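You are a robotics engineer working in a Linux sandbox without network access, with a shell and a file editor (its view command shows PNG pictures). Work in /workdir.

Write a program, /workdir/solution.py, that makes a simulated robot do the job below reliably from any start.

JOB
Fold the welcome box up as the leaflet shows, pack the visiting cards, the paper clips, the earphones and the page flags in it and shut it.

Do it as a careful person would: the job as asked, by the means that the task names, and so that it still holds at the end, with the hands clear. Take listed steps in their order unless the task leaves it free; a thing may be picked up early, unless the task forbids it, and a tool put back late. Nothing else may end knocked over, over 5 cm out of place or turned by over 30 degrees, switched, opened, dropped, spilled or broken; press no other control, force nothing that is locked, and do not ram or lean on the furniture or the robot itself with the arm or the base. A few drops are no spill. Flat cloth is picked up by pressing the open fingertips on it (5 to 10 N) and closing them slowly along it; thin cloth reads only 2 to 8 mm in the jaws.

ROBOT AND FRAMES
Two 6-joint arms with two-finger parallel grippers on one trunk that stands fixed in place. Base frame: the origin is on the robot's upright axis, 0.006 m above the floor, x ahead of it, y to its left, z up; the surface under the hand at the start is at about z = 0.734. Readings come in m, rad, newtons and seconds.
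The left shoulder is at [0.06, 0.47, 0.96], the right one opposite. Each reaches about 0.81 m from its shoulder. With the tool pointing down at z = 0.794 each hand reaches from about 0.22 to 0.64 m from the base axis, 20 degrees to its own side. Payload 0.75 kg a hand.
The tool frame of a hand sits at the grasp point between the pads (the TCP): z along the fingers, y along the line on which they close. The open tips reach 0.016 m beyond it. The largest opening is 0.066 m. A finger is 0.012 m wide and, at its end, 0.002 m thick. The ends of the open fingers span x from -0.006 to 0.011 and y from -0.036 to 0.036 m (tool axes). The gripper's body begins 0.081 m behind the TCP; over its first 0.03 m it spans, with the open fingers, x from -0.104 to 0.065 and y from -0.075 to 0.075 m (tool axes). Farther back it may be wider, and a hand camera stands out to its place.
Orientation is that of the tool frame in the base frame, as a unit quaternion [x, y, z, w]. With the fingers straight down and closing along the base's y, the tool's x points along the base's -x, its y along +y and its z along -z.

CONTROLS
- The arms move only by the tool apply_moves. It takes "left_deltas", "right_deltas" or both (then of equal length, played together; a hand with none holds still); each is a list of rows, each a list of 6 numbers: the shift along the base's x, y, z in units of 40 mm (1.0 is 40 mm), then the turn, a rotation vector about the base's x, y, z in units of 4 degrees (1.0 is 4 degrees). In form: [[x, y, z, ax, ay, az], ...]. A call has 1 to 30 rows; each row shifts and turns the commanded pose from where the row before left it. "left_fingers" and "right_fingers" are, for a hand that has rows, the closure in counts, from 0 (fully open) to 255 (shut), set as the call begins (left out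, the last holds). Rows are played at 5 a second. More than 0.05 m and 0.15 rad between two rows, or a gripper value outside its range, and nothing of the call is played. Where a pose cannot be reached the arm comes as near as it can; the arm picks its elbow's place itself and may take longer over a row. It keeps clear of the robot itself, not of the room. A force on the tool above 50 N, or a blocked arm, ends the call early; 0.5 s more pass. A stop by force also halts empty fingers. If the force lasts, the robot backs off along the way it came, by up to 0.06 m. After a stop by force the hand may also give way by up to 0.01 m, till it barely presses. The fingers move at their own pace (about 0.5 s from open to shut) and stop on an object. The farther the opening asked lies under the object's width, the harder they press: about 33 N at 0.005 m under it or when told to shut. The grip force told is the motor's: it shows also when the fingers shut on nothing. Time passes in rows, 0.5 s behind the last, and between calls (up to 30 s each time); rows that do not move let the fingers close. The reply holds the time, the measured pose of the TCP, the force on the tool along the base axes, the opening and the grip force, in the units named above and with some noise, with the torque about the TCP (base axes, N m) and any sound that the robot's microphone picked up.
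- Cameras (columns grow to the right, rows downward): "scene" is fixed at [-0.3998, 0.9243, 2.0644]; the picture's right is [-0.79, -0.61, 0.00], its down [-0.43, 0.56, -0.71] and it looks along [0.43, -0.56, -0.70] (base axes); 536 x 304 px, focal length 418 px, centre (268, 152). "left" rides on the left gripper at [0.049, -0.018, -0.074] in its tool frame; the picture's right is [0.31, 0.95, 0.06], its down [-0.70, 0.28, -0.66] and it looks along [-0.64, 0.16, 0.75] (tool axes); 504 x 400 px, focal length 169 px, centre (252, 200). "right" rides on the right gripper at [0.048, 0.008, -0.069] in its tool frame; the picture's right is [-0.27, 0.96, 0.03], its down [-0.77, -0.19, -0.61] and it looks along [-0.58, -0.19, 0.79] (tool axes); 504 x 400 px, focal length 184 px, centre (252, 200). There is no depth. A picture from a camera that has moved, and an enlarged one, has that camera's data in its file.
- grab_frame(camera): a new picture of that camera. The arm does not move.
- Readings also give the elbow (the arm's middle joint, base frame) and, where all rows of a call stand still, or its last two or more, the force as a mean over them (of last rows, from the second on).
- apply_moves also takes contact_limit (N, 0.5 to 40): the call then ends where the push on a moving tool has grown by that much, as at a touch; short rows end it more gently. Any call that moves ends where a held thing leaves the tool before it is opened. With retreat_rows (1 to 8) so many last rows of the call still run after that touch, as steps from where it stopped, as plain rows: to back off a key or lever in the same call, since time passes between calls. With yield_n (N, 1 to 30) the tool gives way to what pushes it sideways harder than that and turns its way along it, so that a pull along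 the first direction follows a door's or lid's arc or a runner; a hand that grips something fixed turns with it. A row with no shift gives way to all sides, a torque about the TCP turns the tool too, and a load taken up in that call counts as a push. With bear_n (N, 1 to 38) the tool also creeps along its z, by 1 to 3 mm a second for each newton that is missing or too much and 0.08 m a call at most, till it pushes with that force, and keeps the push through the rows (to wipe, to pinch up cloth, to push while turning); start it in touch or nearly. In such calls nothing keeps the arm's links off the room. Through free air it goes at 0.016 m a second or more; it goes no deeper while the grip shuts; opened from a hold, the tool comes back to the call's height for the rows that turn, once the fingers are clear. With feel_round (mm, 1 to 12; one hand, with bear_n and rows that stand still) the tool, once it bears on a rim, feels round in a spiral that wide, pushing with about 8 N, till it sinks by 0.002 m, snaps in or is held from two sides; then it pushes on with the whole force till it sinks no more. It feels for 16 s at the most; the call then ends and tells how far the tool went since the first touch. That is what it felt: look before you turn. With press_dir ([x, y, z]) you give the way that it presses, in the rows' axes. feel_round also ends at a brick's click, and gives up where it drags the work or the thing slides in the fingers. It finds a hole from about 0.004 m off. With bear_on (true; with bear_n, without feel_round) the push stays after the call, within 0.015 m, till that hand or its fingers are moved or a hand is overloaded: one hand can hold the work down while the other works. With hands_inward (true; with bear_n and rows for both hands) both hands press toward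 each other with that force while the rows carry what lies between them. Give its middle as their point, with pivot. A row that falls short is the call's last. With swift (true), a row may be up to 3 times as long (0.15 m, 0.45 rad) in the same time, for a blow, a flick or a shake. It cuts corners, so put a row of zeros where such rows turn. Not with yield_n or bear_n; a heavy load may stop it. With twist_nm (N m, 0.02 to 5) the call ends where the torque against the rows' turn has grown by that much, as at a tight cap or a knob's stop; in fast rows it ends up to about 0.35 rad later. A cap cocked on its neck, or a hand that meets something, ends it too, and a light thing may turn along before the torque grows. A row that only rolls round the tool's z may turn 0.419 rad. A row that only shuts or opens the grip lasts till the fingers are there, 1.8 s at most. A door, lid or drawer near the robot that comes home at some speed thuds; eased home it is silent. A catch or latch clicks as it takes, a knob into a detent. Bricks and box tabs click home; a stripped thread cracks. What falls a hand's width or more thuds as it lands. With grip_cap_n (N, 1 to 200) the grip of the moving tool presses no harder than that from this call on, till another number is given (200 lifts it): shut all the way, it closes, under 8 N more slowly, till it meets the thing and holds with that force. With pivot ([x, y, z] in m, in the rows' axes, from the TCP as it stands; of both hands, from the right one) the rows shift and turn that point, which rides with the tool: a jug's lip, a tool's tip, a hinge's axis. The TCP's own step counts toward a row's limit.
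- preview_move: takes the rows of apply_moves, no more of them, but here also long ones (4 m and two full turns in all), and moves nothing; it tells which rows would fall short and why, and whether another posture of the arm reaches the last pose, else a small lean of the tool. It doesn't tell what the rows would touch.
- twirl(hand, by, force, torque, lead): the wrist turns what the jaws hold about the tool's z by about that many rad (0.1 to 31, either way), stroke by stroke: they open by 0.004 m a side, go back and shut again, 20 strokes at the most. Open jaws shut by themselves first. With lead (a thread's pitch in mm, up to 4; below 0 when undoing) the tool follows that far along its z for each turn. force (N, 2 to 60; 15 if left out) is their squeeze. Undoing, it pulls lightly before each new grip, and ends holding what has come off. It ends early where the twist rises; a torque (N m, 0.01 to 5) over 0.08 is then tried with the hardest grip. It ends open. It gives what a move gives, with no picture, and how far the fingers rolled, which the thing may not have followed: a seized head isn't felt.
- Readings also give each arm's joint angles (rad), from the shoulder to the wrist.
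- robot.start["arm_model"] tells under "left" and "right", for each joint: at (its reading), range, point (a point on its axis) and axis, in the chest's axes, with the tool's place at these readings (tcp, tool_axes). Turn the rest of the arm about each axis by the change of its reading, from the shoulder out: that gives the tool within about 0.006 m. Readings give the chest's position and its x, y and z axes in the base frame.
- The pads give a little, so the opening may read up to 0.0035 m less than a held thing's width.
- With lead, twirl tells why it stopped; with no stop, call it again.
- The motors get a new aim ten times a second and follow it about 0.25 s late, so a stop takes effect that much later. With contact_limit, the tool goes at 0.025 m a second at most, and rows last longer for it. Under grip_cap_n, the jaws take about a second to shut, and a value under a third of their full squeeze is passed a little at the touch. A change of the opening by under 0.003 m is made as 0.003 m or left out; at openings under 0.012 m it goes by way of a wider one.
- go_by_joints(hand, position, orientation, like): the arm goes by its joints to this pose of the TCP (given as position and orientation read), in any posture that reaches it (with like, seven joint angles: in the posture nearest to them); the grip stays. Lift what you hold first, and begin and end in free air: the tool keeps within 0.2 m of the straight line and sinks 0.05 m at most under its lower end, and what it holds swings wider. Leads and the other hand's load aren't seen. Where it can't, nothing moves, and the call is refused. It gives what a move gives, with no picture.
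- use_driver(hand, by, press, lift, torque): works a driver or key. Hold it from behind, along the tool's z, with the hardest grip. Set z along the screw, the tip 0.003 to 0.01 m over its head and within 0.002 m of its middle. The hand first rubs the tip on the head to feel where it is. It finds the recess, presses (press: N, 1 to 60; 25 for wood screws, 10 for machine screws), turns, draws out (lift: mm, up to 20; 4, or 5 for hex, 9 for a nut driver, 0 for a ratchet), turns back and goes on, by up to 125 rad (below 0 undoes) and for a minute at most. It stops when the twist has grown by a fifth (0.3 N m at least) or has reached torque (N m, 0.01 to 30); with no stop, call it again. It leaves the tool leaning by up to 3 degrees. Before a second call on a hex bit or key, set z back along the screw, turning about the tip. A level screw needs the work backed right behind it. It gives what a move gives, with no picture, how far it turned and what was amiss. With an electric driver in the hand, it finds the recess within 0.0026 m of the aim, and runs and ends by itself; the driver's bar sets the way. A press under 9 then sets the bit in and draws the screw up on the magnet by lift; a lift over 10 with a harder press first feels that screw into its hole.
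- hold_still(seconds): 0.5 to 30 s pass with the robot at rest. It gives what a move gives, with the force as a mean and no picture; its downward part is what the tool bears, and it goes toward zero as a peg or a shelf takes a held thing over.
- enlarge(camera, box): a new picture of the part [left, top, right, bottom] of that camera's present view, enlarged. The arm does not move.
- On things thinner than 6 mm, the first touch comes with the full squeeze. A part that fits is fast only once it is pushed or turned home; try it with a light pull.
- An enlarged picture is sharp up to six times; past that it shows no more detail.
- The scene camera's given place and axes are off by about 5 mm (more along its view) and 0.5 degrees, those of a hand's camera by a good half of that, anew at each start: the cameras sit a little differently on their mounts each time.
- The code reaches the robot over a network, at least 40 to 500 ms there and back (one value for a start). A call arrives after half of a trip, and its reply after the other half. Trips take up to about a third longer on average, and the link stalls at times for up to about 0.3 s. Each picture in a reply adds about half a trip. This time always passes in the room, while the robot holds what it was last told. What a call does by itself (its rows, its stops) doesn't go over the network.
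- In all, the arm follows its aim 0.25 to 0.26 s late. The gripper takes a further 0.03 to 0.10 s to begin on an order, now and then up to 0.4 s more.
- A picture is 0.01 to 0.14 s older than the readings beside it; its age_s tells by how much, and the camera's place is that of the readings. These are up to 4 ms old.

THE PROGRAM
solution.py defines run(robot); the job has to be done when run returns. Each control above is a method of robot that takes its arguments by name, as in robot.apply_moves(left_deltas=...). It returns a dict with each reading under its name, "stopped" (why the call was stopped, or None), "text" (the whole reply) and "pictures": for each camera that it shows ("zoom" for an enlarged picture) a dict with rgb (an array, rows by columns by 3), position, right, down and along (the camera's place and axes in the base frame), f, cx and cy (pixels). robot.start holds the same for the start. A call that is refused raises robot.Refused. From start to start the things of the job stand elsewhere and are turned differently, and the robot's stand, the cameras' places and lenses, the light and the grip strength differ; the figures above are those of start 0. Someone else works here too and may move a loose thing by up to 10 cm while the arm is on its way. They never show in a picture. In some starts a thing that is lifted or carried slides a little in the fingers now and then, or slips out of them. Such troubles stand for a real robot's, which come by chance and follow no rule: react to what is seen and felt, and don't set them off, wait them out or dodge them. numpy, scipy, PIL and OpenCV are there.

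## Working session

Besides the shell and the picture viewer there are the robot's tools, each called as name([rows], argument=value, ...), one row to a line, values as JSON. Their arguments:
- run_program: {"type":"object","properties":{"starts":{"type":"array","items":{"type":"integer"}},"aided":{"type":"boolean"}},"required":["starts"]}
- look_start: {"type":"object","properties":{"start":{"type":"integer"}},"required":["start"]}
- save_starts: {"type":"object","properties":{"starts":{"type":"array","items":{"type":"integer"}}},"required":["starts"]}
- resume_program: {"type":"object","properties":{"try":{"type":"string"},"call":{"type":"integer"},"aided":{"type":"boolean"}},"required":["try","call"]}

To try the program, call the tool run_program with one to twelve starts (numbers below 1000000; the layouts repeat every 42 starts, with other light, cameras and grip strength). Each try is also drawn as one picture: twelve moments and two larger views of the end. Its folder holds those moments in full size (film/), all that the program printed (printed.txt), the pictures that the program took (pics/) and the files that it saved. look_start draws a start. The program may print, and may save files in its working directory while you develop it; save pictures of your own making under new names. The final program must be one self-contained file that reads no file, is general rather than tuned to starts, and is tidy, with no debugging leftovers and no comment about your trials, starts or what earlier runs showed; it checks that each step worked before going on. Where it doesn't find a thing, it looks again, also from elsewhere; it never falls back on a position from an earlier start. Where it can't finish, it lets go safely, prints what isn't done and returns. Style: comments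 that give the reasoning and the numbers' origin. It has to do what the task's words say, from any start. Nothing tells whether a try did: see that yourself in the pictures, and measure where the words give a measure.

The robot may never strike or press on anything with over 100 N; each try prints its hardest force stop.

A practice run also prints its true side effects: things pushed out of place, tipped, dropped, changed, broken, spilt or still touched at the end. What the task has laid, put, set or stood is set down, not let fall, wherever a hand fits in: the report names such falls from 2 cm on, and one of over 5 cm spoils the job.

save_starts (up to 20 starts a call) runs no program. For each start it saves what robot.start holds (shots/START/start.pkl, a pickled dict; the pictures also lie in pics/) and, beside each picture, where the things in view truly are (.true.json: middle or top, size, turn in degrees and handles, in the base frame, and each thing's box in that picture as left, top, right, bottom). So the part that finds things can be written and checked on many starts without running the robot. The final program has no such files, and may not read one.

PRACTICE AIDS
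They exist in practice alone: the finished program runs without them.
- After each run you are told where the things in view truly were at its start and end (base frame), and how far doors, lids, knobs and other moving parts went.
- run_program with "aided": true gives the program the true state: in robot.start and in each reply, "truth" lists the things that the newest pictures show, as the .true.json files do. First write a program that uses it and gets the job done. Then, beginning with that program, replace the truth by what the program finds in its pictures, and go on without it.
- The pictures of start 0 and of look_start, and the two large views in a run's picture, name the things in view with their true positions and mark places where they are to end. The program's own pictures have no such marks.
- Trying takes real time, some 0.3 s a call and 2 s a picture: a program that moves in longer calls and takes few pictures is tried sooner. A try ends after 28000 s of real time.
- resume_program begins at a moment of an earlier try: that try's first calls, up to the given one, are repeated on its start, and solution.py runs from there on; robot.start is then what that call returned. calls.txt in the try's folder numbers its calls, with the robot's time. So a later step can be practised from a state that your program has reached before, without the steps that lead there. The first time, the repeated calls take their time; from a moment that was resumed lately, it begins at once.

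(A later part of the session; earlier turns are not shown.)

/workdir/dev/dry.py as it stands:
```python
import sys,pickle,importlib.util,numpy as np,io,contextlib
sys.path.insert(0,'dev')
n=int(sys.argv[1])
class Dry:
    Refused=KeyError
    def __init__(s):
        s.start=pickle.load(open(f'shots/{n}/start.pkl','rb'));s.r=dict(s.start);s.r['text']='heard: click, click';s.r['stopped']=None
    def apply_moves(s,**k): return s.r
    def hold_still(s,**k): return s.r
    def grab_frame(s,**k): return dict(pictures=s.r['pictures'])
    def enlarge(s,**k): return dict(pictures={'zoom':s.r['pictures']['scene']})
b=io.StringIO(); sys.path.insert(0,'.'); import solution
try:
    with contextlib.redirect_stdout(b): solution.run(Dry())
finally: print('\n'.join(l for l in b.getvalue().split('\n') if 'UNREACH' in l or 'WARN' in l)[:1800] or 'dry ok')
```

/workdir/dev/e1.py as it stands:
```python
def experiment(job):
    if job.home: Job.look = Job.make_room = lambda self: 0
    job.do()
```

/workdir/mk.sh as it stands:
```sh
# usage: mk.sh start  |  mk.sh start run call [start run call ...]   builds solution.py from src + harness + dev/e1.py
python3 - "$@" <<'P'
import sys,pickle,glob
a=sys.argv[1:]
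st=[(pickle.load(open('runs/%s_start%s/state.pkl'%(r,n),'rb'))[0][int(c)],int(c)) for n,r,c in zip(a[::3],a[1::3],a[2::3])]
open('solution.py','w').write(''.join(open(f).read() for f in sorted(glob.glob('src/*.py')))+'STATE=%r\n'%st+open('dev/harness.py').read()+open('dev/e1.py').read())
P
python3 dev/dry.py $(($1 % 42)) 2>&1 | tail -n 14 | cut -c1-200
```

run_program(starts=[32,33,34,35,36,37,38,39,40,41])

```text
start 32: the program ran to its end; ended at 1982 s after 921 calls; force stops 0; side effects: none; picture: runs/088_start32/film.png
truly, at the start (base frame, m): welcome box middle [0.448, -0.013, 0.743], turned 18.0 degrees; visiting cards middle [0.483, -0.328, 0.751], turned 118.0 degrees; welcome box inside top [0.448, -0.012, 0.745], turned 18.0 degrees; paper clips middle [0.499, 0.336, 0.751], turned 20.0 degrees; earphones middle [0.61, 0.321, 0.752], turned 176.0 degrees; page flags middle [0.551, -0.405, 0.75], turned 157.0 degrees; welcome box left front ear middle [0.376, -0.15, 0.743], turned to -0.0 degrees (shut 90.0, open 0.0); welcome box left side middle [0.342, -0.047, 0.743], turned to 0.0 degrees (shut 90.0, open 0.0); welcome box front wall middle [0.481, -0.114, 0.743], turned to -0.0 degrees (shut 90.0, open 0.0); welcome box wall top middle [0.489, -0.141, 0.743], turned to -0.0 degrees (shut 90.0, open 0.0); welcome box inner wall middle [0.498, -0.167, 0.743], turned to 0.0 degrees (shut 90.0, open 0.0); welcome box left back ear middle [0.31, 0.053, 0.743], turned to 0.0 degrees (shut 90.0, open 0.0); welcome box left lid wing middle [0.287, 0.156, 0.743], turned to 0.0 degrees (shut 90.0, open 0.0); welcome box back wall middle [0.415, 0.088, 0.743], turned to -0.0 degrees (shut 90.0, open 0.0); welcome box lid middle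 [0.384, 0.184, 0.743], turned to 0.0 degrees (shut 90.0, open 0.0); welcome box right front ear middle [0.587, -0.081, 0.743], turned to -0.0 degrees (shut 90.0, open 0.0)
truly, at the end (base frame, m): welcome box middle [0.403, -0.001, 0.743], turned -1.0 degrees; visiting cards middle [0.482, -0.331, 0.751], turned 117.0 degrees; welcome box inside top [0.403, 0.0, 0.745], turned -1.0 degrees; paper clips middle [0.372, 0.047, 0.754], turned 179.0 degrees; earphones middle [0.434, 0.041, 0.755], turned 179.0 degrees; page flags middle [0.551, -0.405, 0.75], turned 157.0 degrees; welcome box lid flap middle [0.405, 0.225, 0.894], turned to 71.4 degrees (shut 90.0, open 0.0); fuse carrier middle [0.36, 0.547, 0.763], turned -99.0 degrees; welcome box lid middle [0.405, 0.175, 0.826], turned to -0.2 degrees (shut 90.0, open 0.0); fuse block middle [0.36, 0.547, 0.752], turned -99.0 degrees; welcome box left lid wing middle [0.323, 0.166, 0.842], turned to 89.4 degrees (shut 90.0, open 0.0); welcome box right lid wing middle [0.486, 0.164, 0.842], turned to 90.7 degrees (shut 90.0, open 0.0); fuse module middle [0.453, 0.581, 0.76], turned -95.0 degrees; mains module middle [0.567, 0.553, 0.76], turned -39.0 degrees; end block middle [0.356, 0.654, 0.756], turned -66.0 degrees; welcome box back wall middle [0.404, 0.099, 0.759], turned to 41.2 degrees (shut 90.0, open 0.0)
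truly, parts that move: welcome box left front ear turns from 90 (shut) to 0 (open) degrees: -0 at the start, -21.7 to 143.3 on the way, 89.6 at the end; welcome box left side turns from 90 (shut) to 0 (open) degrees: 0 at the start, 0 to 132.2 on the way, 91.1 at the end; welcome box front wall turns from 90 (shut) to 0 (open) degrees: -0 at the start, -0 to 94.2 on the way, 89.4 at the end; welcome box wall top turns from 90 (shut) to 0 (open) degrees: -0 at the start, -0 to 95.1 on the way, 89.9 at the end; welcome box inner wall turns from 90 (shut) to 0 (open) degrees: 0 at the start, -0.7 to 111.3 on the way, 89.3 at the end; welcome box left back ear turns from 90 (shut) to 0 (open) degrees: 0 at the start, 0 to 150.4 on the way, 89.3 at the end; welcome box left lid wing turns from 90 (shut) to 0 (open) degrees: 0 at the start, 0 to 149.5 on the way, 89.4 at the end; welcome box back wall turns from 90 (shut) to 0 (open) degrees: -0 at the start, -1 to 90.5 on the way, 41.2 at the end
Trouble: the box is no longer where it was
Trouble: the box is no longer where it was
Trouble: the box is no longer where it was
Not done: pack the four things; shut the lid

start 33: the program ran to its end; ended at 2121 s after 971 calls; force stops 0; side effects: none; picture: runs/088_start33/film.png
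truly, at the start (base frame, m): welcome box middle [0.332, -0.106, 0.738], turned 1.0 degrees; visiting cards middle [0.407, 0.25, 0.747], turned -48.0 degrees; welcome box inside top [0.332, -0.104, 0.74], turned 1.0 degrees; paper clips middle [0.498, 0.205, 0.747], turned -174.0 degrees; earphones middle [0.352, -0.45, 0.748], turned 109.0 degrees; page flags middle [0.48, -0.445, 0.746], turned -113.0 degrees; welcome box inner wall middle [0.335, -0.267, 0.738], turned to 0.0 degrees (shut 90.0, open 0.0); welcome box wall top middle [0.335, -0.24, 0.738], turned to -0.0 degrees (shut 90.0, open 0.0); welcome box front wall middle [0.334, -0.212, 0.738], turned to -0.0 degrees (shut 90.0, open 0.0); welcome box right front ear middle [0.445, -0.211, 0.738], turned to -0.0 degrees (shut 90.0, open 0.0); welcome box left front ear middle [0.223, -0.215, 0.738], turned to -0.0 degrees (shut 90.0, open 0.0); welcome box right side middle [0.444, -0.104, 0.738], turned to 0.0 degrees (shut 90.0, open 0.0); welcome box back wall middle [0.33, 0.001, 0.738], turned to -0.0 degrees (shut 90.0, open 0.0); welcome box left back ear middle [0.22, -0.002, 0.738], turned to 0.0 degrees (shut 90.0, open 0.0); welcome box lid middle [0.329, 0.102, 0.738], turned to 0.0 degrees (shut 90.0, open 0.0); welcome box left lid wing middle [0.228, 0.103, 0.738], turned to 0.0 degrees (shut 90.0, open 0.0)
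truly, at the end (base frame, m): welcome box middle [0.414, 0.002, 0.738], turned 1.0 degrees; visiting cards middle [0.437, 0.04, 0.75], turned 0.0 degrees; welcome box inside top [0.414, 0.004, 0.74], turned 1.0 degrees; paper clips middle [0.381, -0.03, 0.75], turned 180.0 degrees; earphones middle [0.445, -0.025, 0.751], turned 0.0 degrees; page flags middle [0.37, 0.041, 0.749], turned 90.0 degrees; fuse carrier middle [0.372, 0.423, 0.758], turned -60.0 degrees; fuse block middle [0.372, 0.423, 0.747], turned -60.0 degrees; fuse module middle [0.385, 0.519, 0.755], turned -138.0 degrees; mains module middle [0.522, 0.425, 0.755], turned -98.0 degrees; end block middle [0.351, 0.574, 0.752], turned -49.0 degrees; welcome box wall top middle [0.415, -0.076, 0.787], turned to 90.3 degrees (shut 90.0, open 0.0); welcome box front wall middle [0.415, -0.079, 0.763], turned to 89.4 degrees (shut 90.0, open 0.0); welcome box back wall middle [0.414, 0.084, 0.763], turned to 89.4 degrees (shut 90.0, open 0.0); welcome box left back ear middle [0.354, 0.08, 0.763], turned to 89.6 degrees (shut 90.0, open 0.0); welcome box inner wall middle [0.415, -0.072, 0.763], turned to 88.9 degrees (shut 90.0, open 0.0)
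truly, parts that move: welcome box inner wall turns from 90 (shut) to 0 (open) degrees: 0 at the start, 0 to 111.7 on the way, 88.9 at the end; welcome box wall top turns from 90 (shut) to 0 (open) degrees: -0 at the start, -0 to 97.5 on the way, 90.3 at the end; welcome box front wall turns from 90 (shut) to 0 (open) degrees: -0 at the start, -0 to 95.7 on the way, 89.4 at the end; welcome box right front ear turns from 90 (shut) to 0 (open) degrees: -0 at the start, -20.8 to 145.6 on the way, 89.6 at the end; welcome box left front ear turns from 90 (shut) to 0 (open) degrees: -0 at the start, -6.9 to 144.6 on the way, 89.6 at the end; welcome box right side turns from 90 (shut) to 0 (open) degrees: 0 at the start, 0 to 132 on the way, 89.4 at the end; welcome box back wall turns from 90 (shut) to 0 (open) degrees: -0 at the start, -0.3 to 90.6 on the way, 89.4 at the end; welcome box left back ear turns from 90 (shut) to 0 (open) degrees: 0 at the start, 0 to 147.9 on the way, 89.6 at the end
The box is folded, packed and shut.

start 34: the program ran to its end; ended at 1930 s after 889 calls; force stops 0; side effects: none; picture: runs/088_start34/film.png
truly, at the start (base frame, m): welcome box middle [0.4, -0.033, 0.746], turned 21.0 degrees; visiting cards middle [0.387, 0.351, 0.754], turned 72.0 degrees; welcome box inside top [0.399, -0.031, 0.748], turned 21.0 degrees; paper clips middle [0.498, 0.306, 0.755], turned 11.0 degrees; earphones middle [0.52, -0.38, 0.756], turned -141.0 degrees; page flags middle [0.586, -0.274, 0.753], turned 137.0 degrees; welcome box left front ear middle [0.335, -0.173, 0.746], turned to -0.0 degrees (shut 90.0, open 0.0); welcome box front wall middle [0.438, -0.132, 0.746], turned to -0.0 degrees (shut 90.0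, open 0.0); welcome box wall top middle [0.448, -0.158, 0.746], turned to -0.0 degrees (shut 90.0, open 0.0); welcome box inner wall middle [0.458, -0.184, 0.746], turned to -0.0 degrees (shut 90.0, open 0.0); welcome box left side middle [0.296, -0.073, 0.746], turned to 0.0 degrees (shut 90.0, open 0.0); welcome box lid middle [0.326, 0.161, 0.746], turned to -0.0 degrees (shut 90.0, open 0.0); welcome box back wall middle [0.362, 0.066, 0.746], turned to -0.0 degrees (shut 90.0, open 0.0); welcome box right front ear middle [0.542, -0.094, 0.746], turned to -0.0 degrees (shut 90.0, open 0.0); welcome box left lid wing middle [0.231, 0.128, 0.746], turned to 0.0 degrees (shut 90.0, open 0.0); welcome box right lid wing middle [0.419, 0.2, 0.746], turned to 0.0 degrees (shut 90.0, open 0.0)
truly, at the end (base frame, m): welcome box middle [0.406, -0.007, 0.746], turned 1.0 degrees; visiting cards middle [0.433, 0.03, 0.757], turned -180.0 degrees; welcome box inside top [0.406, -0.005, 0.748], turned 1.0 degrees; paper clips middle [0.371, -0.037, 0.758], turned 0.0 degrees; earphones middle [0.443, -0.035, 0.759], turned -180.0 degrees; page flags middle [0.364, 0.032, 0.756], turned 90.0 degrees; fuse block middle [0.394, 0.509, 0.755], turned -56.0 degrees; fuse module middle [0.54, 0.606, 0.763], turned -62.0 degrees; end block middle [0.459, 0.658, 0.759], turned -58.0 degrees; welcome box wall top middle [0.407, -0.085, 0.795], turned to 86.5 degrees (shut 90.0, open 0.0); mains module middle [0.634, 0.563, 0.763], turned -119.0 degrees; welcome box front wall middle [0.407, -0.089, 0.771], turned to 89.4 degrees (shut 90.0, open 0.0); welcome box inner wall middle [0.407, -0.082, 0.771], turned to 92.7 degrees (shut 90.0, open 0.0); welcome box back wall middle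 [0.405, 0.075, 0.771], turned to 90.3 degrees (shut 90.0, open 0.0); welcome box left back ear middle [0.346, 0.071, 0.771], turned to 89.8 degrees (shut 90.0, open 0.0); welcome box right back ear middle [0.465, 0.072, 0.771], turned to 89.8 degrees (shut 90.0, open 0.0)
truly, parts that move: welcome box left front ear turns from 90 (shut) to 0 (open) degrees: -0 at the start, -9.1 to 143.5 on the way, 89.6 at the end; welcome box front wall turns from 90 (shut) to 0 (open) degrees: -0 at the start, -0 to 94 on the way, 89.4 at the end; welcome box wall top turns from 90 (shut) to 0 (open) degrees: -0 at the start, -0 to 91.8 on the way, 86.5 at the end; welcome box inner wall turns from 90 (shut) to 0 (open) degrees: -0 at the start, -0.3 to 111.7 on the way, 92.7 at the end; welcome box left side turns from 90 (shut) to 0 (open) degrees: 0 at the start, 0 to 131.1 on the way, 89.4 at the end; welcome box lid turns from 90 (shut) to 0 (open) degrees: -0 at the start, -1.5 to 91.5 on the way, 91.5 at the end; welcome box back wall turns from 90 (shut) to 0 (open) degrees: -0 at the start, -0.3 to 90.5 on the way, 90.3 at the end; welcome box right front ear turns from 90 (shut) to 0 (open) degrees: -0 at the start, -21.6 to 146.9 on the way, 89.6 at the end
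The box is folded, packed and shut.

start 35: the program ran to its end; ended at 2064 s after 873 calls; force stops 0; side effects: none; picture: runs/088_start35/film.png
truly, at the start (base frame, m): welcome box middle [0.39, -0.01, 0.748], turned 2.0 degrees; visiting cards middle [0.607, 0.303, 0.756], turned -166.0 degrees; welcome box inside top [0.39, -0.008, 0.749], turned 2.0 degrees; paper clips middle [0.307, 0.351, 0.756], turned 50.0 degrees; earphones middle [0.417, -0.329, 0.757], turned 141.0 degrees; page flags middle [0.661, -0.356, 0.756], turned 98.0 degrees; welcome box back wall middle [0.387, 0.097, 0.748], turned to -0.0 degrees (shut 90.0, open 0.0); welcome box left back ear middle [0.276, 0.093, 0.748], turned to 0.0 degrees (shut 90.0, open 0.0); welcome box lid middle [0.384, 0.197, 0.748], turned to 0.0 degrees (shut 90.0, open 0.0); welcome box left lid wing middle [0.283, 0.198, 0.748], turned to 0.0 degrees (shut 90.0, open 0.0); welcome box left side middle [0.279, -0.013, 0.748], turned to 0.0 degrees (shut 90.0, open 0.0); welcome box right back ear middle [0.498, 0.099, 0.748], turned to 0.0 degrees (shut 90.0, open 0.0); welcome box right lid wing middle [0.484, 0.204, 0.748], turned to 0.0 degrees (shut 90.0, open 0.0); welcome box left front ear middle [0.282, -0.12, 0.748], turned to -0.0 degrees (shut 90.0, open 0.0); welcome box lid flap middle [0.381, 0.294, 0.748], turned to 0.0 degrees (shut 90.0, open 0.0); welcome box right side middle [0.501, -0.006, 0.748], turned to 0.0 degrees (shut 90.0, open 0.0)
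truly, at the end (base frame, m): welcome box middle [0.409, -0.011, 0.748], turned 1.0 degrees; visiting cards middle [0.385, -0.034, 0.759], turned -179.0 degrees; welcome box inside top [0.409, -0.01, 0.749], turned 1.0 degrees; paper clips middle [0.443, 0.036, 0.759], turned -179.0 degrees; earphones middle [0.375, 0.033, 0.76], turned 1.0 degrees; page flags middle [0.453, -0.031, 0.759], turned 92.0 degrees; fuse block middle [0.335, 0.504, 0.756], turned -102.0 degrees; fuse module middle [0.512, 0.565, 0.764], turned -86.0 degrees; end block middle [0.332, 0.637, 0.761], turned -83.0 degrees; mains module middle [0.595, 0.571, 0.764], turned -86.0 degrees; mains module middle [0.52, 0.648, 0.764], turned -146.0 degrees; welcome box wall top middle [0.411, -0.09, 0.797], turned to 88.2 degrees (shut 90.0, open 0.0); welcome box front wall middle [0.411, -0.093, 0.772], turned to 89.4 degrees (shut 90.0, open 0.0); welcome box inner wall middle [0.41, -0.086, 0.773], turned to 91.0 degrees (shut 90.0, open 0.0); welcome box lid flap middle [0.41, -0.083, 0.774], turned to 89.1 degrees (shut 90.0, open 0.0); welcome box back wall middle [0.408, 0.07, 0.772], turned to 89.8 degrees (shut 90.0, open 0.0)
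truly, parts that move: welcome box back wall turns from 90 (shut) to 0 (open) degrees: -0 at the start, -0.4 to 90.6 on the way, 89.8 at the end; welcome box left back ear turns from 90 (shut) to 0 (open) degrees: 0 at the start, 0 to 146.2 on the way, 89.6 at the end; welcome box lid turns from 90 (shut) to 0 (open) degrees: 0 at the start, -1.2 to 91.1 on the way, 91.1 at the end; welcome box left lid wing turns from 90 (shut) to 0 (open) degrees: 0 at the start, 0 to 152.2 on the way, 91 at the end; welcome box left side turns from 90 (shut) to 0 (open) degrees: 0 at the start, 0 to 131.8 on the way, 89.2 at the end; welcome box right back ear turns from 90 (shut) to 0 (open) degrees: 0 at the start, 0 to 146.8 on the way, 89.6 at the end; welcome box right lid wing turns from 90 (shut) to 0 (open) degrees: 0 at the start, 0 to 154.2 on the way, 92.2 at the end; welcome box left front ear turns from 90 (shut) to 0 (open) degrees: -0 at the start, -22.3 to 142.7 on the way, 89.6 at the end
The box is folded, packed and shut.

start 36: the program ran to its end; ended at 1947 s after 874 calls; force stops 0; side effects: none; picture: runs/088_start36/film.png
truly, at the start (base frame, m): welcome box middle [0.435, -0.057, 0.739], turned 1.0 degrees; visiting cards middle [0.336, -0.399, 0.747], turned -78.0 degrees; welcome box inside top [0.435, -0.055, 0.74], turned 1.0 degrees; paper clips middle [0.331, 0.332, 0.748], turned 106.0 degrees; earphones middle [0.562, 0.352, 0.749], turned 45.0 degrees; page flags middle [0.565, -0.311, 0.746], turned -13.0 degrees; welcome box left lid wing middle [0.332, 0.152, 0.739], turned to 0.0 degrees (shut 90.0, open 0.0); welcome box left front ear middle [0.326, -0.166, 0.739], turned to -0.0 degrees (shut 90.0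, open 0.0); welcome box left back ear middle [0.323, 0.048, 0.739], turned to 0.0 degrees (shut 90.0, open 0.0); welcome box lid middle [0.433, 0.15, 0.739], turned to 0.0 degrees (shut 90.0, open 0.0); welcome box back wall middle [0.434, 0.049, 0.739], turned to -0.0 degrees (shut 90.0, open 0.0); welcome box left side middle [0.324, -0.058, 0.739], turned to 0.0 degrees (shut 90.0, open 0.0); welcome box front wall middle [0.437, -0.163, 0.739], turned to -0.0 degrees (shut 90.0, open 0.0); welcome box wall top middle [0.437, -0.191, 0.739], turned to -0.0 degrees (shut 90.0, open 0.0); welcome box lid flap middle [0.432, 0.247, 0.739], turned to 0.0 degrees (shut 90.0, open 0.0); welcome box inner wall middle [0.437, -0.219, 0.739], turned to 0.0 degrees (shut 90.0, open 0.0)
truly, at the end (base frame, m): welcome box middle [0.411, -0.007, 0.739], turned 0.0 degrees; visiting cards middle [0.437, -0.031, 0.75], turned 0.0 degrees; paper clips middle [0.445, 0.04, 0.751], turned 0.0 degrees; earphones middle [0.38, 0.036, 0.752], turned 0.0 degrees; page flags middle [0.368, -0.029, 0.749], turned 90.0 degrees; fuse module middle [0.365, 0.52, 0.755], turned -124.0 degrees; mains module middle [0.479, 0.552, 0.755], turned -131.0 degrees; fuse carrier middle [0.225, 0.523, 0.758], turned -117.0 degrees; fuse block middle [0.225, 0.523, 0.747], turned -117.0 degrees; end block middle [0.29, 0.604, 0.753], turned -45.0 degrees; welcome box wall top middle [0.411, -0.085, 0.788], turned to 90.5 degrees (shut 90.0, open 0.0); welcome box front wall middle [0.411, -0.089, 0.763], turned to 89.4 degrees (shut 90.0, open 0.0); welcome box back wall middle [0.411, 0.076, 0.763], turned to 87.5 degrees (shut 90.0, open 0.0); welcome box inner wall middle [0.411, -0.082,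 0.764], turned to 88.6 degrees (shut 90.0, open 0.0); welcome box lid flap middle [0.411, -0.077, 0.765], turned to 86.2 degrees (shut 90.0, open 0.0); welcome box right front ear middle [0.468, -0.085, 0.763], turned to 89.6 degrees (shut 90.0, open 0.0)
truly, parts that move: welcome box left lid wing turns from 90 (shut) to 0 (open) degrees: 0 at the start, 0 to 152.1 on the way, 90.9 at the end; welcome box left front ear turns from 90 (shut) to 0 (open) degrees: -0 at the start, -8.8 to 147.3 on the way, 89.6 at the end; welcome box left back ear turns from 90 (shut) to 0 (open) degrees: 0 at the start, 0 to 148.7 on the way, 89.5 at the end; welcome box lid turns from 90 (shut) to 0 (open) degrees: 0 at the start, -1.1 to 93.5 on the way, 93.5 at the end; welcome box back wall turns from 90 (shut) to 0 (open) degrees: -0 at the start, -0.5 to 90.5 on the way, 87.5 at the end; welcome box left side turns from 90 (shut) to 0 (open) degrees: 0 at the start, 0 to 132.5 on the way, 91 at the end; welcome box front wall turns from 90 (shut) to 0 (open) degrees: -0 at the start, -0 to 94.8 on the way, 89.4 at the end; welcome box wall top turns from 90 (shut) to 0 (open) degrees: -0 at the start, -0 to 98.1 on the way, 90.5 at the end
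The box is folded, packed and shut.

start 37: the program ran to its end; ended at 2151 s after 922 calls; force stops 0; side effects: none; picture: runs/088_start37/film.png
truly, at the start (base frame, m): welcome box middle [0.406, -0.042, 0.751], turned 14.0 degrees; visiting cards middle [0.352, 0.365, 0.759], turned 93.0 degrees; welcome box inside top [0.406, -0.04, 0.753], turned 14.0 degrees; paper clips middle [0.485, -0.297, 0.76], turned 140.0 degrees; earphones middle [0.613, 0.362, 0.761], turned -80.0 degrees; page flags middle [0.419, -0.402, 0.759], turned 137.0 degrees; welcome box left front ear middle [0.325, -0.173, 0.751], turned to -0.0 degrees (shut 90.0, open 0.0); welcome box wall top middle [0.439, -0.172, 0.751], turned to -0.0 degrees (shut 90.0, open 0.0); welcome box front wall middle [0.432, -0.145, 0.751], turned to -0.0 degrees (shut 90.0, open 0.0); welcome box inner wall middle [0.446, -0.199, 0.751], turned to 0.0 degrees (shut 90.0, open 0.0); welcome box lid middle [0.356, 0.159, 0.751], turned to 0.0 degrees (shut 90.0, open 0.0); welcome box back wall middle [0.38, 0.061, 0.751], turned to -0.0 degrees (shut 90.0, open 0.0); welcome box left lid wing middle [0.257, 0.138, 0.751], turned to 0.0 degrees (shut 90.0, open 0.0); welcome box left back ear middle [0.273, 0.034, 0.751], turned to 0.0 degrees (shut 90.0, open 0.0); welcome box left side middle [0.299, -0.069, 0.751], turned to 0.0 degrees (shut 90.0, open 0.0); welcome box right lid wing middle [0.453, 0.187, 0.751], turned to 0.0 degrees (shut 90.0, open 0.0)
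truly, at the end (base frame, m): welcome box middle [0.403, -0.005, 0.751], turned 1.0 degrees; visiting cards middle [0.425, 0.035, 0.762], turned -179.0 degrees; welcome box inside top [0.403, -0.003, 0.753], turned 1.0 degrees; paper clips middle [0.439, -0.034, 0.763], turned -179.0 degrees; earphones middle [0.374, -0.031, 0.764], turned 1.0 degrees; page flags middle [0.358, 0.035, 0.762], turned -89.0 degrees; mains module middle [0.48, 0.542, 0.768], turned -147.0 degrees; fuse module middle [0.376, 0.674, 0.768], turned -102.0 degrees; welcome box wall top middle [0.404, -0.083, 0.8], turned to 89.9 degrees (shut 90.0, open 0.0); welcome box front wall middle [0.405, -0.086, 0.776], turned to 89.4 degrees (shut 90.0, open 0.0); welcome box inner wall middle [0.404, -0.079, 0.776], turned to 89.3 degrees (shut 90.0, open 0.0); welcome box back wall middle [0.402, 0.077, 0.776], turned to 89.5 degrees (shut 90.0, open 0.0); welcome box left back ear middle [0.343, 0.073, 0.776], turned to 89.6 degrees (shut 90.0, open 0.0); welcome box right back ear middle [0.461, 0.075, 0.776], turned to 89.6 degrees (shut 90.0, open 0.0); mains module middle [0.54, 0.709, 0.768], turned -95.0 degrees; welcome box lid middle [0.403, 0.001, 0.797], turned to 92.6 degrees (shut 90.0, open 0.0)
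truly, parts that move: welcome box left front ear turns from 90 (shut) to 0 (open) degrees: -0 at the start, -13.2 to 143.8 on the way, 89.6 at the end; welcome box wall top turns from 90 (shut) to 0 (open) degrees: -0 at the start, -0 to 98 on the way, 89.9 at the end; welcome box front wall turns from 90 (shut) to 0 (open) degrees: -0 at the start, -0 to 93.1 on the way, 89.4 at the end; welcome box inner wall turns from 90 (shut) to 0 (open) degrees: 0 at the start, -0.4 to 110.9 on the way, 89.3 at the end; welcome box lid turns from 90 (shut) to 0 (open) degrees: 0 at the start, -1.1 to 92.6 on the way, 92.6 at the end; welcome box back wall turns from 90 (shut) to 0 (open) degrees: -0 at the start, -0.2 to 90.6 on the way, 89.5 at the end; welcome box left lid wing turns from 90 (shut) to 0 (open) degrees: 0 at the start, 0 to 149.6 on the way, 89.4 at the end; welcome box left back ear turns from 90 (shut) to 0 (open) degrees: 0 at the start, 0 to 148.3 on the way, 89.6 at the end
The box is folded, packed and shut.

start 38: the program ran to its end; ended at 1977 s after 871 calls; force stops 0; side effects: none; picture: runs/088_start38/film.png
truly, at the start (base frame, m): welcome box middle [0.457, -0.136, 0.748], turned -9.0 degrees; visiting cards middle [0.631, 0.281, 0.757], turned 67.0 degrees; welcome box inside top [0.457, -0.135, 0.75], turned -9.0 degrees; paper clips middle [0.446, 0.353, 0.757], turned -49.0 degrees; earphones middle [0.277, -0.365, 0.757], turned 170.0 degrees; page flags middle [0.497, -0.53, 0.755], turned 146.0 degrees; welcome box inner wall middle [0.432, -0.296, 0.748], turned to 0.0 degrees (shut 90.0, open 0.0); welcome box wall top middle [0.436, -0.269, 0.748], turned to -0.0 degrees (shut 90.0, open 0.0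); welcome box front wall middle [0.44, -0.241, 0.748], turned to -0.0 degrees (shut 90.0, open 0.0); welcome box left front ear middle [0.33, -0.225, 0.748], turned to -0.0 degrees (shut 90.0, open 0.0); welcome box right front ear middle [0.55, -0.26, 0.748], turned to -0.0 degrees (shut 90.0, open 0.0); welcome box left lid wing middle [0.39, 0.087, 0.748], turned to 0.0 degrees (shut 90.0, open 0.0); welcome box left back ear middle [0.364, -0.015, 0.748], turned to 0.0 degrees (shut 90.0, open 0.0); welcome box left side middle [0.347, -0.119, 0.748], turned to 0.0 degrees (shut 90.0, open 0.0); welcome box right side middle [0.567, -0.154, 0.748], turned to 0.0 degrees (shut 90.0, open 0.0); welcome box lid middle [0.489, 0.068, 0.748], turned to 0.0 degrees (shut 90.0, open 0.0)
truly, at the end (base frame, m): welcome box middle [0.407, -0.011, 0.748], turned 1.0 degrees; visiting cards middle [0.424, 0.031, 0.76], turned 0.0 degrees; welcome box inside top [0.407, -0.009, 0.75], turned 1.0 degrees; paper clips middle [0.372, -0.04, 0.76], turned 1.0 degrees; earphones middle [0.44, -0.035, 0.76], turned 1.0 degrees; page flags middle [0.353, 0.03, 0.758], turned 91.0 degrees; fuse carrier middle [0.399, 0.435, 0.768], turned -52.0 degrees; fuse block middle [0.399, 0.435, 0.757], turned -52.0 degrees; fuse module middle [0.517, 0.526, 0.765], turned -86.0 degrees; mains module middle [0.594, 0.455, 0.765], turned -81.0 degrees; welcome box wall top middle [0.408, -0.09, 0.797], turned to 90.3 degrees (shut 90.0, open 0.0); welcome box front wall middle [0.408, -0.093, 0.773], turned to 89.4 degrees (shut 90.0, open 0.0); welcome box inner wall middle [0.407, -0.086, 0.773], turned to 88.8 degrees (shut 90.0, open 0.0); welcome box back wall middle [0.406, 0.072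, 0.773], turned to 87.4 degrees (shut 90.0, open 0.0); welcome box left back ear middle [0.347, 0.067, 0.773], turned to 89.4 degrees (shut 90.0, open 0.0); welcome box right back ear middle [0.465, 0.068, 0.773], turned to 89.4 degrees (shut 90.0, open 0.0)
truly, parts that move: welcome box inner wall turns from 90 (shut) to 0 (open) degrees: 0 at the start, 0 to 110.5 on the way, 88.8 at the end; welcome box wall top turns from 90 (shut) to 0 (open) degrees: -0 at the start, -0 to 98.9 on the way, 90.3 at the end; welcome box front wall turns from 90 (shut) to 0 (open) degrees: -0 at the start, -0 to 94.6 on the way, 89.4 at the end; welcome box left front ear turns from 90 (shut) to 0 (open) degrees: -0 at the start, -10.8 to 144.4 on the way, 89.6 at the end; welcome box right front ear turns from 90 (shut) to 0 (open) degrees: -0 at the start, -14.3 to 144.4 on the way, 89.6 at the end; welcome box left lid wing turns from 90 (shut) to 0 (open) degrees: 0 at the start, 0 to 150.4 on the way, 89.9 at the end; welcome box left back ear turns from 90 (shut) to 0 (open) degrees: 0 at the start, 0 to 146.7 on the way, 89.4 at the end; welcome box left side turns from 90 (shut) to 0 (open) degrees: 0 at the start, 0 to 130.2 on the way, 89.5 at the end
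The box is folded, packed and shut.

start 39: the program ran to its end; ended at 1190 s after 617 calls; force stops 0; side effects: none; picture: runs/088_start39/film.png
truly, at the start (base frame, m): welcome box middle [0.437, -0.122, 0.744], turned -2.0 degrees; visiting cards middle [0.325, 0.335, 0.752], turned -10.0 degrees; welcome box inside top [0.437, -0.12, 0.746], turned -2.0 degrees; paper clips middle [0.584, -0.443, 0.753], turned 171.0 degrees; earphones middle [0.473, -0.394, 0.754], turned -44.0 degrees; page flags middle [0.377, 0.235, 0.752], turned 0.0 degrees; welcome box left front ear middle [0.322, -0.225, 0.744], turned to -0.0 degrees (shut 90.0, open 0.0); welcome box left lid wing middle [0.343, 0.092, 0.744], turned to 0.0 degrees (shut 90.0, open 0.0); welcome box front wall middle [0.433, -0.228, 0.744], turned to -0.0 degrees (shut 90.0, open 0.0); welcome box wall top middle [0.432, -0.256, 0.744], turned to -0.0 degrees (shut 90.0, open 0.0); welcome box inner wall middle [0.431, -0.283, 0.744], turned to 0.0 degrees (shut 90.0, open 0.0); welcome box left side middle [0.326, -0.118, 0.744], turned to 0.0 degrees (shut 90.0, open 0.0); welcome box left back ear middle [0.329, -0.012, 0.744], turned to 0.0 degrees (shut 90.0, open 0.0); welcome box lid middle [0.444, 0.086, 0.744], turned to 0.0 degrees (shut 90.0, open 0.0); welcome box lid flap middle [0.447, 0.182, 0.744], turned to 0.0 degrees (shut 90.0, open 0.0); welcome box back wall middle [0.44, -0.015, 0.744], turned to -0.0 degrees (shut 90.0, open 0.0)
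truly, at the end (base frame, m): welcome box middle [0.369, -0.013, 0.744], turned 4.0 degrees; visiting cards middle [0.449, 0.417, 0.752], turned 0.0 degrees; welcome box inside top [0.369, -0.011, 0.746], turned 4.0 degrees; paper clips middle [0.584, -0.443, 0.753], turned 171.0 degrees; earphones middle [0.473, -0.394, 0.754], turned -44.0 degrees; page flags middle [0.333, 0.395, 0.752], turned 1.0 degrees; fuse block middle [0.337, 0.488, 0.753], turned -95.0 degrees; fuse module middle [0.459, 0.514, 0.761], turned -80.0 degrees; welcome box lid flap middle [0.349, 0.29, 0.744], turned to 0.0 degrees (shut 90.0, open 0.0); end block middle [0.361, 0.56, 0.759], turned -83.0 degrees; welcome box lid middle [0.356, 0.194, 0.744], turned to 0.1 degrees (shut 90.0, open 0.0); welcome box right lid wing middle [0.456, 0.203, 0.744], turned to 0.0 degrees (shut 90.0, open 0.0); mains module middle [0.61, 0.485, 0.761], turned -113.0 degrees; welcome box wall top middle [0.376, -0.122, 0.788], turned to 38.2 degrees (shut 90.0, open 0.0); welcome box left lid wing middle [0.255, 0.19, 0.745], turned to 0.9 degrees (shut 90.0, open 0.0); welcome box inner wall middle [0.375, -0.099, 0.798], turned to 70.6 degrees (shut 90.0, open 0.0)
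truly, parts that move: welcome box left front ear turns from 90 (shut) to 0 (open) degrees: -0 at the start, -10.1 to 145.6 on the way, 85.5 at the end; welcome box left lid wing turns from 90 (shut) to 0 (open) degrees: 0 at the start, 0 to 1 on the way, 0.9 at the end; welcome box front wall turns from 90 (shut) to 0 (open) degrees: -0 at the start, -0 to 94.9 on the way, 55.1 at the end; welcome box wall top turns from 90 (shut) to 0 (open) degrees: -0 at the start, -0 to 71.1 on the way, 38.2 at the end; welcome box inner wall turns from 90 (shut) to 0 (open) degrees: 0 at the start, 0 to 130.6 on the way, 70.6 at the end; welcome box left side turns from 90 (shut) to 0 (open) degrees: 0 at the start, 0 to 130.6 on the way, 80.2 at the end; welcome box left back ear turns from 90 (shut) to 0 (open) degrees: 0 at the start, 0 to 145.5 on the way, 86.7 at the end; welcome box lid turns from 90 (shut) to 0 (open) degrees: 0 at the start, -0.1 to 0.1 on the way, 0.1 at the end
Trouble: the fingertips keep sliding off the front wall
Trouble: left hand out of reach, approached as far as the arm can: row 6 (row 6: the arm would meet the robot's body; short by 0.006 m and 0.017 rad)
Trouble: left hand out of reach, approached as far as the arm can: row 5 (row 5: the arm would meet the robot's body; short by 0.004 m and 0.0 rad)
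Not done: lock its tabs; fold the back wall up; fold the lid's wings and flap; stand the lid up; pack the four things; shut the lid

start 40: the program ran to its end; ended at 1921 s after 888 calls; force stops 0; side effects: none; picture: runs/088_start40/film.png
truly, at the start (base frame, m): welcome box middle [0.347, -0.035, 0.733], turned -4.0 degrees; visiting cards middle [0.315, 0.35, 0.743], turned -169.0 degrees; welcome box inside top [0.347, -0.034, 0.735], turned -4.0 degrees; paper clips middle [0.311, -0.392, 0.742], turned 170.0 degrees; earphones middle [0.49, 0.454, 0.742], turned 47.0 degrees; page flags middle [0.53, -0.321, 0.74], turned 136.0 degrees; welcome box wall top middle [0.339, -0.169, 0.733], turned to -0.0 degrees (shut 90.0, open 0.0); welcome box front wall middle [0.341, -0.142, 0.733], turned to -0.0 degrees (shut 90.0, open 0.0); welcome box inner wall middle [0.337, -0.197, 0.733], turned to 0.0 degrees (shut 90.0, open 0.0); welcome box right front ear middle [0.451, -0.15, 0.733], turned to -0.0 degrees (shut 90.0, open 0.0); welcome box back wall middle [0.354, 0.071, 0.733], turned to -0.0 degrees (shut 90.0, open 0.0); welcome box lid middle [0.361, 0.171, 0.733], turned to 0.0 degrees (shut 90.0, open 0.0); welcome box right side middle [0.458, -0.043, 0.733], turned to 0.0 degrees (shut 90.0, open 0.0); welcome box left front ear middle [0.23, -0.136, 0.733], turned to -0.0 degrees (shut 90.0, open 0.0); welcome box left lid wing middle [0.26, 0.181, 0.733], turned to 0.0 degrees (shut 90.0, open 0.0); welcome box left back ear middle [0.243, 0.077, 0.733], turned to 0.0 degrees (shut 90.0, open 0.0)
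truly, at the end (base frame, m): welcome box middle [0.406, -0.001, 0.733], turned 1.0 degrees; visiting cards middle [0.428, 0.03, 0.746], turned 1.0 degrees; welcome box inside top [0.406, 0.001, 0.735], turned 1.0 degrees; paper clips middle [0.442, -0.031, 0.745], turned 1.0 degrees; earphones middle [0.373, -0.028, 0.745], turned -180.0 degrees; page flags middle [0.362, 0.039, 0.743], turned 92.0 degrees; fuse carrier middle [0.312, 0.547, 0.753], turned -97.0 degrees; mains module middle [0.459, 0.554, 0.75], turned -113.0 degrees; fuse block middle [0.312, 0.547, 0.742], turned -97.0 degrees; fuse module middle [0.333, 0.663, 0.75], turned -86.0 degrees; welcome box wall top middle [0.408, -0.08, 0.782], turned to 90.4 degrees (shut 90.0, open 0.0); welcome box back wall middle [0.404, 0.082, 0.758], turned to 87.4 degrees (shut 90.0, open 0.0); welcome box front wall middle [0.408, -0.083, 0.758], turned to 89.4 degrees (shut 90.0, open 0.0); welcome box left back ear middle [0.345, 0.076, 0.758], turned to 89.4 degrees (shut 90.0, open 0.0); welcome box inner wall middle [0.408, -0.076, 0.758], turned to 88.8 degrees (shut 90.0, open 0.0); welcome box lid flap middle [0.408, -0.071, 0.763], turned to 87.3 degrees (shut 90.0, open 0.0)
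truly, parts that move: welcome box wall top turns from 90 (shut) to 0 (open) degrees: -0 at the start, -0 to 97.2 on the way, 90.4 at the end; welcome box front wall turns from 90 (shut) to 0 (open) degrees: -0 at the start, -0.1 to 95.9 on the way, 89.4 at the end; welcome box inner wall turns from 90 (shut) to 0 (open) degrees: 0 at the start, -0.4 to 110.2 on the way, 88.8 at the end; welcome box right front ear turns from 90 (shut) to 0 (open) degrees: -0 at the start, -0 to 143.7 on the way, 89.6 at the end; welcome box back wall turns from 90 (shut) to 0 (open) degrees: -0 at the start, -0.5 to 90.5 on the way, 87.4 at the end; welcome box lid turns from 90 (shut) to 0 (open) degrees: 0 at the start, -1.1 to 92.3 on the way, 92.3 at the end; welcome box right side turns from 90 (shut) to 0 (open) degrees: 0 at the start, 0 to 124.9 on the way, 89.4 at the end; welcome box left front ear turns from 90 (shut) to 0 (open) degrees: -0 at the start, -10.1 to 144 on the way, 89.6 at the end
The box is folded, packed and shut.

start 41: the program ran to its end; ended at 2023 s after 901 calls; force stops 0; side effects: none; picture: runs/088_start41/film.png
truly, at the start (base frame, m): welcome box middle [0.337, -0.016, 0.746], turned -8.0 degrees; visiting cards middle [0.446, 0.418, 0.755], turned 138.0 degrees; welcome box inside top [0.338, -0.014, 0.748], turned -8.0 degrees; paper clips middle [0.53, 0.273, 0.755], turned -73.0 degrees; earphones middle [0.313, -0.38, 0.756], turned -64.0 degrees; page flags middle [0.516, -0.394, 0.754], turned -29.0 degrees; welcome box back wall middle [0.353, 0.09, 0.746], turned to -0.0 degrees (shut 90.0, open 0.0); welcome box lid middle [0.368, 0.19, 0.746], turned to 0.0 degrees (shut 90.0, open 0.0); welcome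 box left back ear middle [0.243, 0.105, 0.746], turned to 0.0 degrees (shut 90.0, open 0.0); welcome box left lid wing middle [0.269, 0.207, 0.746], turned to 0.0 degrees (shut 90.0, open 0.0); welcome box right lid wing middle [0.468, 0.178, 0.746], turned to 0.0 degrees (shut 90.0, open 0.0); welcome box right back ear middle [0.463, 0.073, 0.746], turned to 0.0 degrees (shut 90.0, open 0.0); welcome box lid flap middle [0.382, 0.285, 0.746], turned to 0.0 degrees (shut 90.0, open 0.0); welcome box left side middle [0.227, 0.001, 0.746], turned to 0.0 degrees (shut 90.0, open 0.0); welcome box wall top middle [0.318, -0.148, 0.746], turned to -0.0 degrees (shut 90.0, open 0.0); welcome box inner wall middle [0.313, -0.175, 0.746], turned to 0.0 degrees (shut 90.0, open 0.0)
truly, at the end (base frame, m): welcome box middle [0.409, -0.009, 0.746], turned 1.0 degrees; visiting cards middle [0.428, 0.028, 0.758], turned 1.0 degrees; paper clips middle [0.38, -0.04, 0.758], turned 180.0 degrees; page flags middle [0.36, 0.032, 0.757], turned -89.0 degrees; fuse block middle [0.381, 0.515, 0.755], turned -78.0 degrees; fuse module middle [0.455, 0.592, 0.763], turned -133.0 degrees; mains module middle [0.597, 0.6, 0.763], turned -103.0 degrees; welcome box wall top middle [0.41, -0.087, 0.795], turned to 90.2 degrees (shut 90.0, open 0.0); welcome box front wall middle [0.41, -0.091, 0.771], turned to 89.4 degrees (shut 90.0, open 0.0); welcome box back wall middle [0.407, 0.074, 0.771], turned to 87.4 degrees (shut 90.0, open 0.0); welcome box inner wall middle [0.41, -0.084, 0.771], turned to 88.9 degrees (shut 90.0, open 0.0); welcome box lid flap middle [0.41, -0.079, 0.776], turned to 87.4 degrees (shut 90.0, open 0.0); welcome box left back ear middle [0.349, 0.069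, 0.77], turned to 89.5 degrees (shut 90.0, open 0.0); welcome box right back ear middle [0.466, 0.071, 0.77], turned to 89.5 degrees (shut 90.0, open 0.0); welcome box lid middle [0.408, -0.002, 0.796], turned to 92.2 degrees (shut 90.0, open 0.0)
truly, parts that move: welcome box back wall turns from 90 (shut) to 0 (open) degrees: -0 at the start, -0.7 to 90.6 on the way, 87.4 at the end; welcome box lid turns from 90 (shut) to 0 (open) degrees: 0 at the start, -1.1 to 92.2 on the way, 92.2 at the end; welcome box left back ear turns from 90 (shut) to 0 (open) degrees: 0 at the start, 0 to 147.2 on the way, 89.5 at the end; welcome box left lid wing turns from 90 (shut) to 0 (open) degrees: 0 at the start, 0 to 150.7 on the way, 90.1 at the end; welcome box right lid wing turns from 90 (shut) to 0 (open) degrees: 0 at the start, 0 to 154.6 on the way, 92.5 at the end; welcome box right back ear turns from 90 (shut) to 0 (open) degrees: 0 at the start, 0 to 150.2 on the way, 89.5 at the end; welcome box lid flap turns from 90 (shut) to 0 (open) degrees: 0 at the start, 0 to 120.2 on the way, 87.4 at the end; welcome box left side turns from 90 (shut) to 0 (open) degrees: 0 at the start, 0 to 131.1 on the way, 91 at the end
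The box is folded, packed and shut.
```

```bash
cd /workdir; ls runs/088_start32/pics/*.png | tail -32 | xargs -n1 basename | tr '\n' ' '; echo; tail -5 runs/088_start32/calls.txt | cut -c1-200; sh mk.sh 3
```

```text
774_right.png 778_left.png 780_left.png 790_left.png 805_right.png 807_right.png 811_left.png 813_left.png 825_left.png 840_right.png 842_right.png 851_right.png 853_right.png 861_right.png 863_right.png 866_right.png 868_right.png 880_right.png 898_right.png 900_right.png 902_right.png 904_right.png 907_right.png 909_right.png 921_right.png 939_right.png 941_right.png 943_right.png 945_right.png 948_right.png 950_right.png 962_right.png 
917 1977.2 s apply_moves
918 1978.1 s apply_moves
919 1978.9 s apply_moves
920 1980.8 s apply_moves
921 1982.2 s apply_moves
WARN 108 fold_sides.fold hands 8 table 15 platform 95 [-64, 55, 32] [0, -52, 3]
```

run_program(starts=[32,39], aided=true)

```text
start 32: the program ran to its end; ended at 2380 s after 1042 calls; force stops 0; side effects: none; picture: runs/089_start32/film.png
truly, at the start (base frame, m): welcome box middle [0.448, -0.013, 0.743], turned 18.0 degrees; visiting cards middle [0.483, -0.328, 0.751], turned 118.0 degrees; welcome box inside top [0.448, -0.012, 0.745], turned 18.0 degrees; paper clips middle [0.499, 0.336, 0.751], turned 20.0 degrees; earphones middle [0.61, 0.321, 0.752], turned 176.0 degrees; page flags middle [0.551, -0.405, 0.75], turned 157.0 degrees; welcome box left front ear middle [0.376, -0.15, 0.743], turned to -0.0 degrees (shut 90.0, open 0.0); welcome box left side middle [0.342, -0.047, 0.743], turned to 0.0 degrees (shut 90.0, open 0.0); welcome box front wall middle [0.481, -0.114, 0.743], turned to -0.0 degrees (shut 90.0, open 0.0); welcome box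 wall top middle [0.489, -0.141, 0.743], turned to -0.0 degrees (shut 90.0, open 0.0); welcome box inner wall middle [0.498, -0.167, 0.743], turned to 0.0 degrees (shut 90.0, open 0.0); welcome box left back ear middle [0.31, 0.053, 0.743], turned to 0.0 degrees (shut 90.0, open 0.0); welcome box left lid wing middle [0.287, 0.156, 0.743], turned to 0.0 degrees (shut 90.0, open 0.0); welcome box back wall middle [0.415, 0.088, 0.743], turned to -0.0 degrees (shut 90.0, open 0.0); welcome box lid middle [0.384, 0.184, 0.743], turned to 0.0 degrees (shut 90.0, open 0.0); welcome box right front ear middle [0.587, -0.081, 0.743], turned to -0.0 degrees (shut 90.0, open 0.0)
truly, at the end (base frame, m): welcome box middle [0.395, -0.018, 0.743], turned -1.0 degrees; visiting cards middle [0.381, -0.039, 0.754], turned 0.0 degrees; welcome box inside top [0.395, -0.016, 0.745], turned -1.0 degrees; paper clips middle [0.363, 0.034, 0.754], turned 179.0 degrees; page flags middle [0.449, -0.041, 0.753], turned 90.0 degrees; fuse carrier middle [0.36, 0.547, 0.763], turned -99.0 degrees; fuse block middle [0.36, 0.547, 0.752], turned -99.0 degrees; fuse module middle [0.453, 0.581, 0.76], turned -95.0 degrees; mains module middle [0.567, 0.553, 0.76], turned -39.0 degrees; end block middle [0.356, 0.654, 0.756], turned -66.0 degrees; welcome box wall top middle [0.394, -0.096, 0.792], turned to 89.2 degrees (shut 90.0, open 0.0); welcome box front wall middle [0.394, -0.099, 0.768], turned to 89.4 degrees (shut 90.0, open 0.0); welcome box lid flap middle [0.394, -0.088, 0.783], turned to 89.8 degrees (shut 90.0, open 0.0); welcome box inner wall middle [0.394, -0.092, 0.768], turned to 89.9 degrees (shut 90.0, open 0.0); welcome box left front ear middle [0.337, -0.095,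 0.768], turned to 89.6 degrees (shut 90.0, open 0.0); welcome box back wall middle [0.396, 0.065, 0.768], turned to 87.1 degrees (shut 90.0, open 0.0)
truly, parts that move: welcome box left front ear turns from 90 (shut) to 0 (open) degrees: -0 at the start, -8.7 to 144.7 on the way, 89.6 at the end; welcome box left side turns from 90 (shut) to 0 (open) degrees: 0 at the start, -0.1 to 128.7 on the way, 89.6 at the end; welcome box front wall turns from 90 (shut) to 0 (open) degrees: -0 at the start, -0 to 94.6 on the way, 89.4 at the end; welcome box wall top turns from 90 (shut) to 0 (open) degrees: -0 at the start, -0.1 to 95 on the way, 89.2 at the end; welcome box inner wall turns from 90 (shut) to 0 (open) degrees: 0 at the start, 0 to 111.4 on the way, 89.9 at the end; welcome box left back ear turns from 90 (shut) to 0 (open) degrees: 0 at the start, 0 to 147.4 on the way, 89.4 at the end; welcome box left lid wing turns from 90 (shut) to 0 (open) degrees: 0 at the start, 0 to 150.9 on the way, 89.8 at the end; welcome box back wall turns from 90 (shut) to 0 (open) degrees: -0 at the start, -0.4 to 90.5 on the way, 87.1 at the end
The box is folded, packed and shut.

start 39: the program ran to its end; ended at 2110 s after 958 calls; force stops 0; side effects: none; picture: runs/089_start39/film.png
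truly, at the start (base frame, m): welcome box middle [0.437, -0.122, 0.744], turned -2.0 degrees; visiting cards middle [0.325, 0.335, 0.752], turned -10.0 degrees; welcome box inside top [0.437, -0.12, 0.746], turned -2.0 degrees; paper clips middle [0.584, -0.443, 0.753], turned 171.0 degrees; earphones middle [0.473, -0.394, 0.754], turned -44.0 degrees; page flags middle [0.377, 0.235, 0.752], turned 0.0 degrees; welcome box left front ear middle [0.322, -0.225, 0.744], turned to -0.0 degrees (shut 90.0, open 0.0); welcome box left lid wing middle [0.343, 0.092, 0.744], turned to 0.0 degrees (shut 90.0, open 0.0); welcome box front wall middle [0.433, -0.228, 0.744], turned to -0.0 degrees (shut 90.0, open 0.0); welcome box wall top middle [0.432, -0.256, 0.744], turned to -0.0 degrees (shut 90.0, open 0.0); welcome box inner wall middle [0.431, -0.283, 0.744], turned to 0.0 degrees (shut 90.0, open 0.0); welcome box left side middle [0.326, -0.118, 0.744], turned to 0.0 degrees (shut 90.0, open 0.0); welcome box left back ear middle [0.329, -0.012, 0.744], turned to 0.0 degrees (shut 90.0, open 0.0); welcome box lid middle [0.444, 0.086, 0.744], turned to 0.0 degrees (shut 90.0, open 0.0); welcome box lid flap middle [0.447, 0.182, 0.744], turned to 0.0 degrees (shut 90.0, open 0.0); welcome box back wall middle [0.44, -0.015, 0.744], turned to -0.0 degrees (shut 90.0, open 0.0)
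truly, at the end (base frame, m): welcome box middle [0.405, -0.003, 0.744], turned 1.0 degrees; visiting cards middle [0.382, 0.033, 0.755], turned -180.0 degrees; welcome box inside top [0.405, -0.001, 0.746], turned 1.0 degrees; paper clips middle [0.441, -0.03, 0.756], turned -179.0 degrees; page flags middle [0.455, 0.039, 0.755], turned -89.0 degrees; fuse block middle [0.337, 0.488, 0.753], turned -95.0 degrees; fuse module middle [0.459, 0.514, 0.761], turned -80.0 degrees; end block middle [0.361, 0.56, 0.759], turned -83.0 degrees; mains module middle [0.61, 0.485, 0.761], turned -113.0 degrees; welcome box wall top middle [0.405, -0.081, 0.793], turned to 90.2 degrees (shut 90.0, open 0.0); welcome box front wall middle [0.405, -0.084, 0.769], turned to 89.4 degrees (shut 90.0, open 0.0); mains module middle [0.622, 0.599, 0.761], turned -105.0 degrees; welcome box inner wall middle [0.405, -0.077, 0.769], turned to 89.0 degrees (shut 90.0, open 0.0); welcome box lid flap middle [0.405, -0.073, 0.772], turned to 86.7 degrees (shut 90.0, open 0.0); welcome box back wall middle [0.404, 0.08, 0.769], turned to 87.4 degrees (shut 90.0, open 0.0); welcome box left back ear middle [0.345, 0.075, 0.769], turned to 89.4 degrees (shut 90.0, open 0.0)
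truly, parts that move: welcome box left front ear turns from 90 (shut) to 0 (open) degrees: -0 at the start, -14.3 to 147.9 on the way, 89.6 at the end; welcome box left lid wing turns from 90 (shut) to 0 (open) degrees: 0 at the start, 0 to 151.2 on the way, 90.4 at the end; welcome box front wall turns from 90 (shut) to 0 (open) degrees: -0 at the start, -0 to 95.8 on the way, 89.4 at the end; welcome box wall top turns from 90 (shut) to 0 (open) degrees: -0 at the start, -0.8 to 98.2 on the way, 90.2 at the end; welcome box inner wall turns from 90 (shut) to 0 (open) degrees: 0 at the start, -0.9 to 110.2 on the way, 89 at the end; welcome box left side turns from 90 (shut) to 0 (open) degrees: 0 at the start, 0 to 130.1 on the way, 89.6 at the end; welcome box left back ear turns from 90 (shut) to 0 (open) degrees: 0 at the start, 0 to 149.4 on the way, 89.4 at the end; welcome box lid turns from 90 (shut) to 0 (open) degrees: 0 at the start, -1.2 to 93 on the way, 93 at the end
The box is folded, packed and shut.
```

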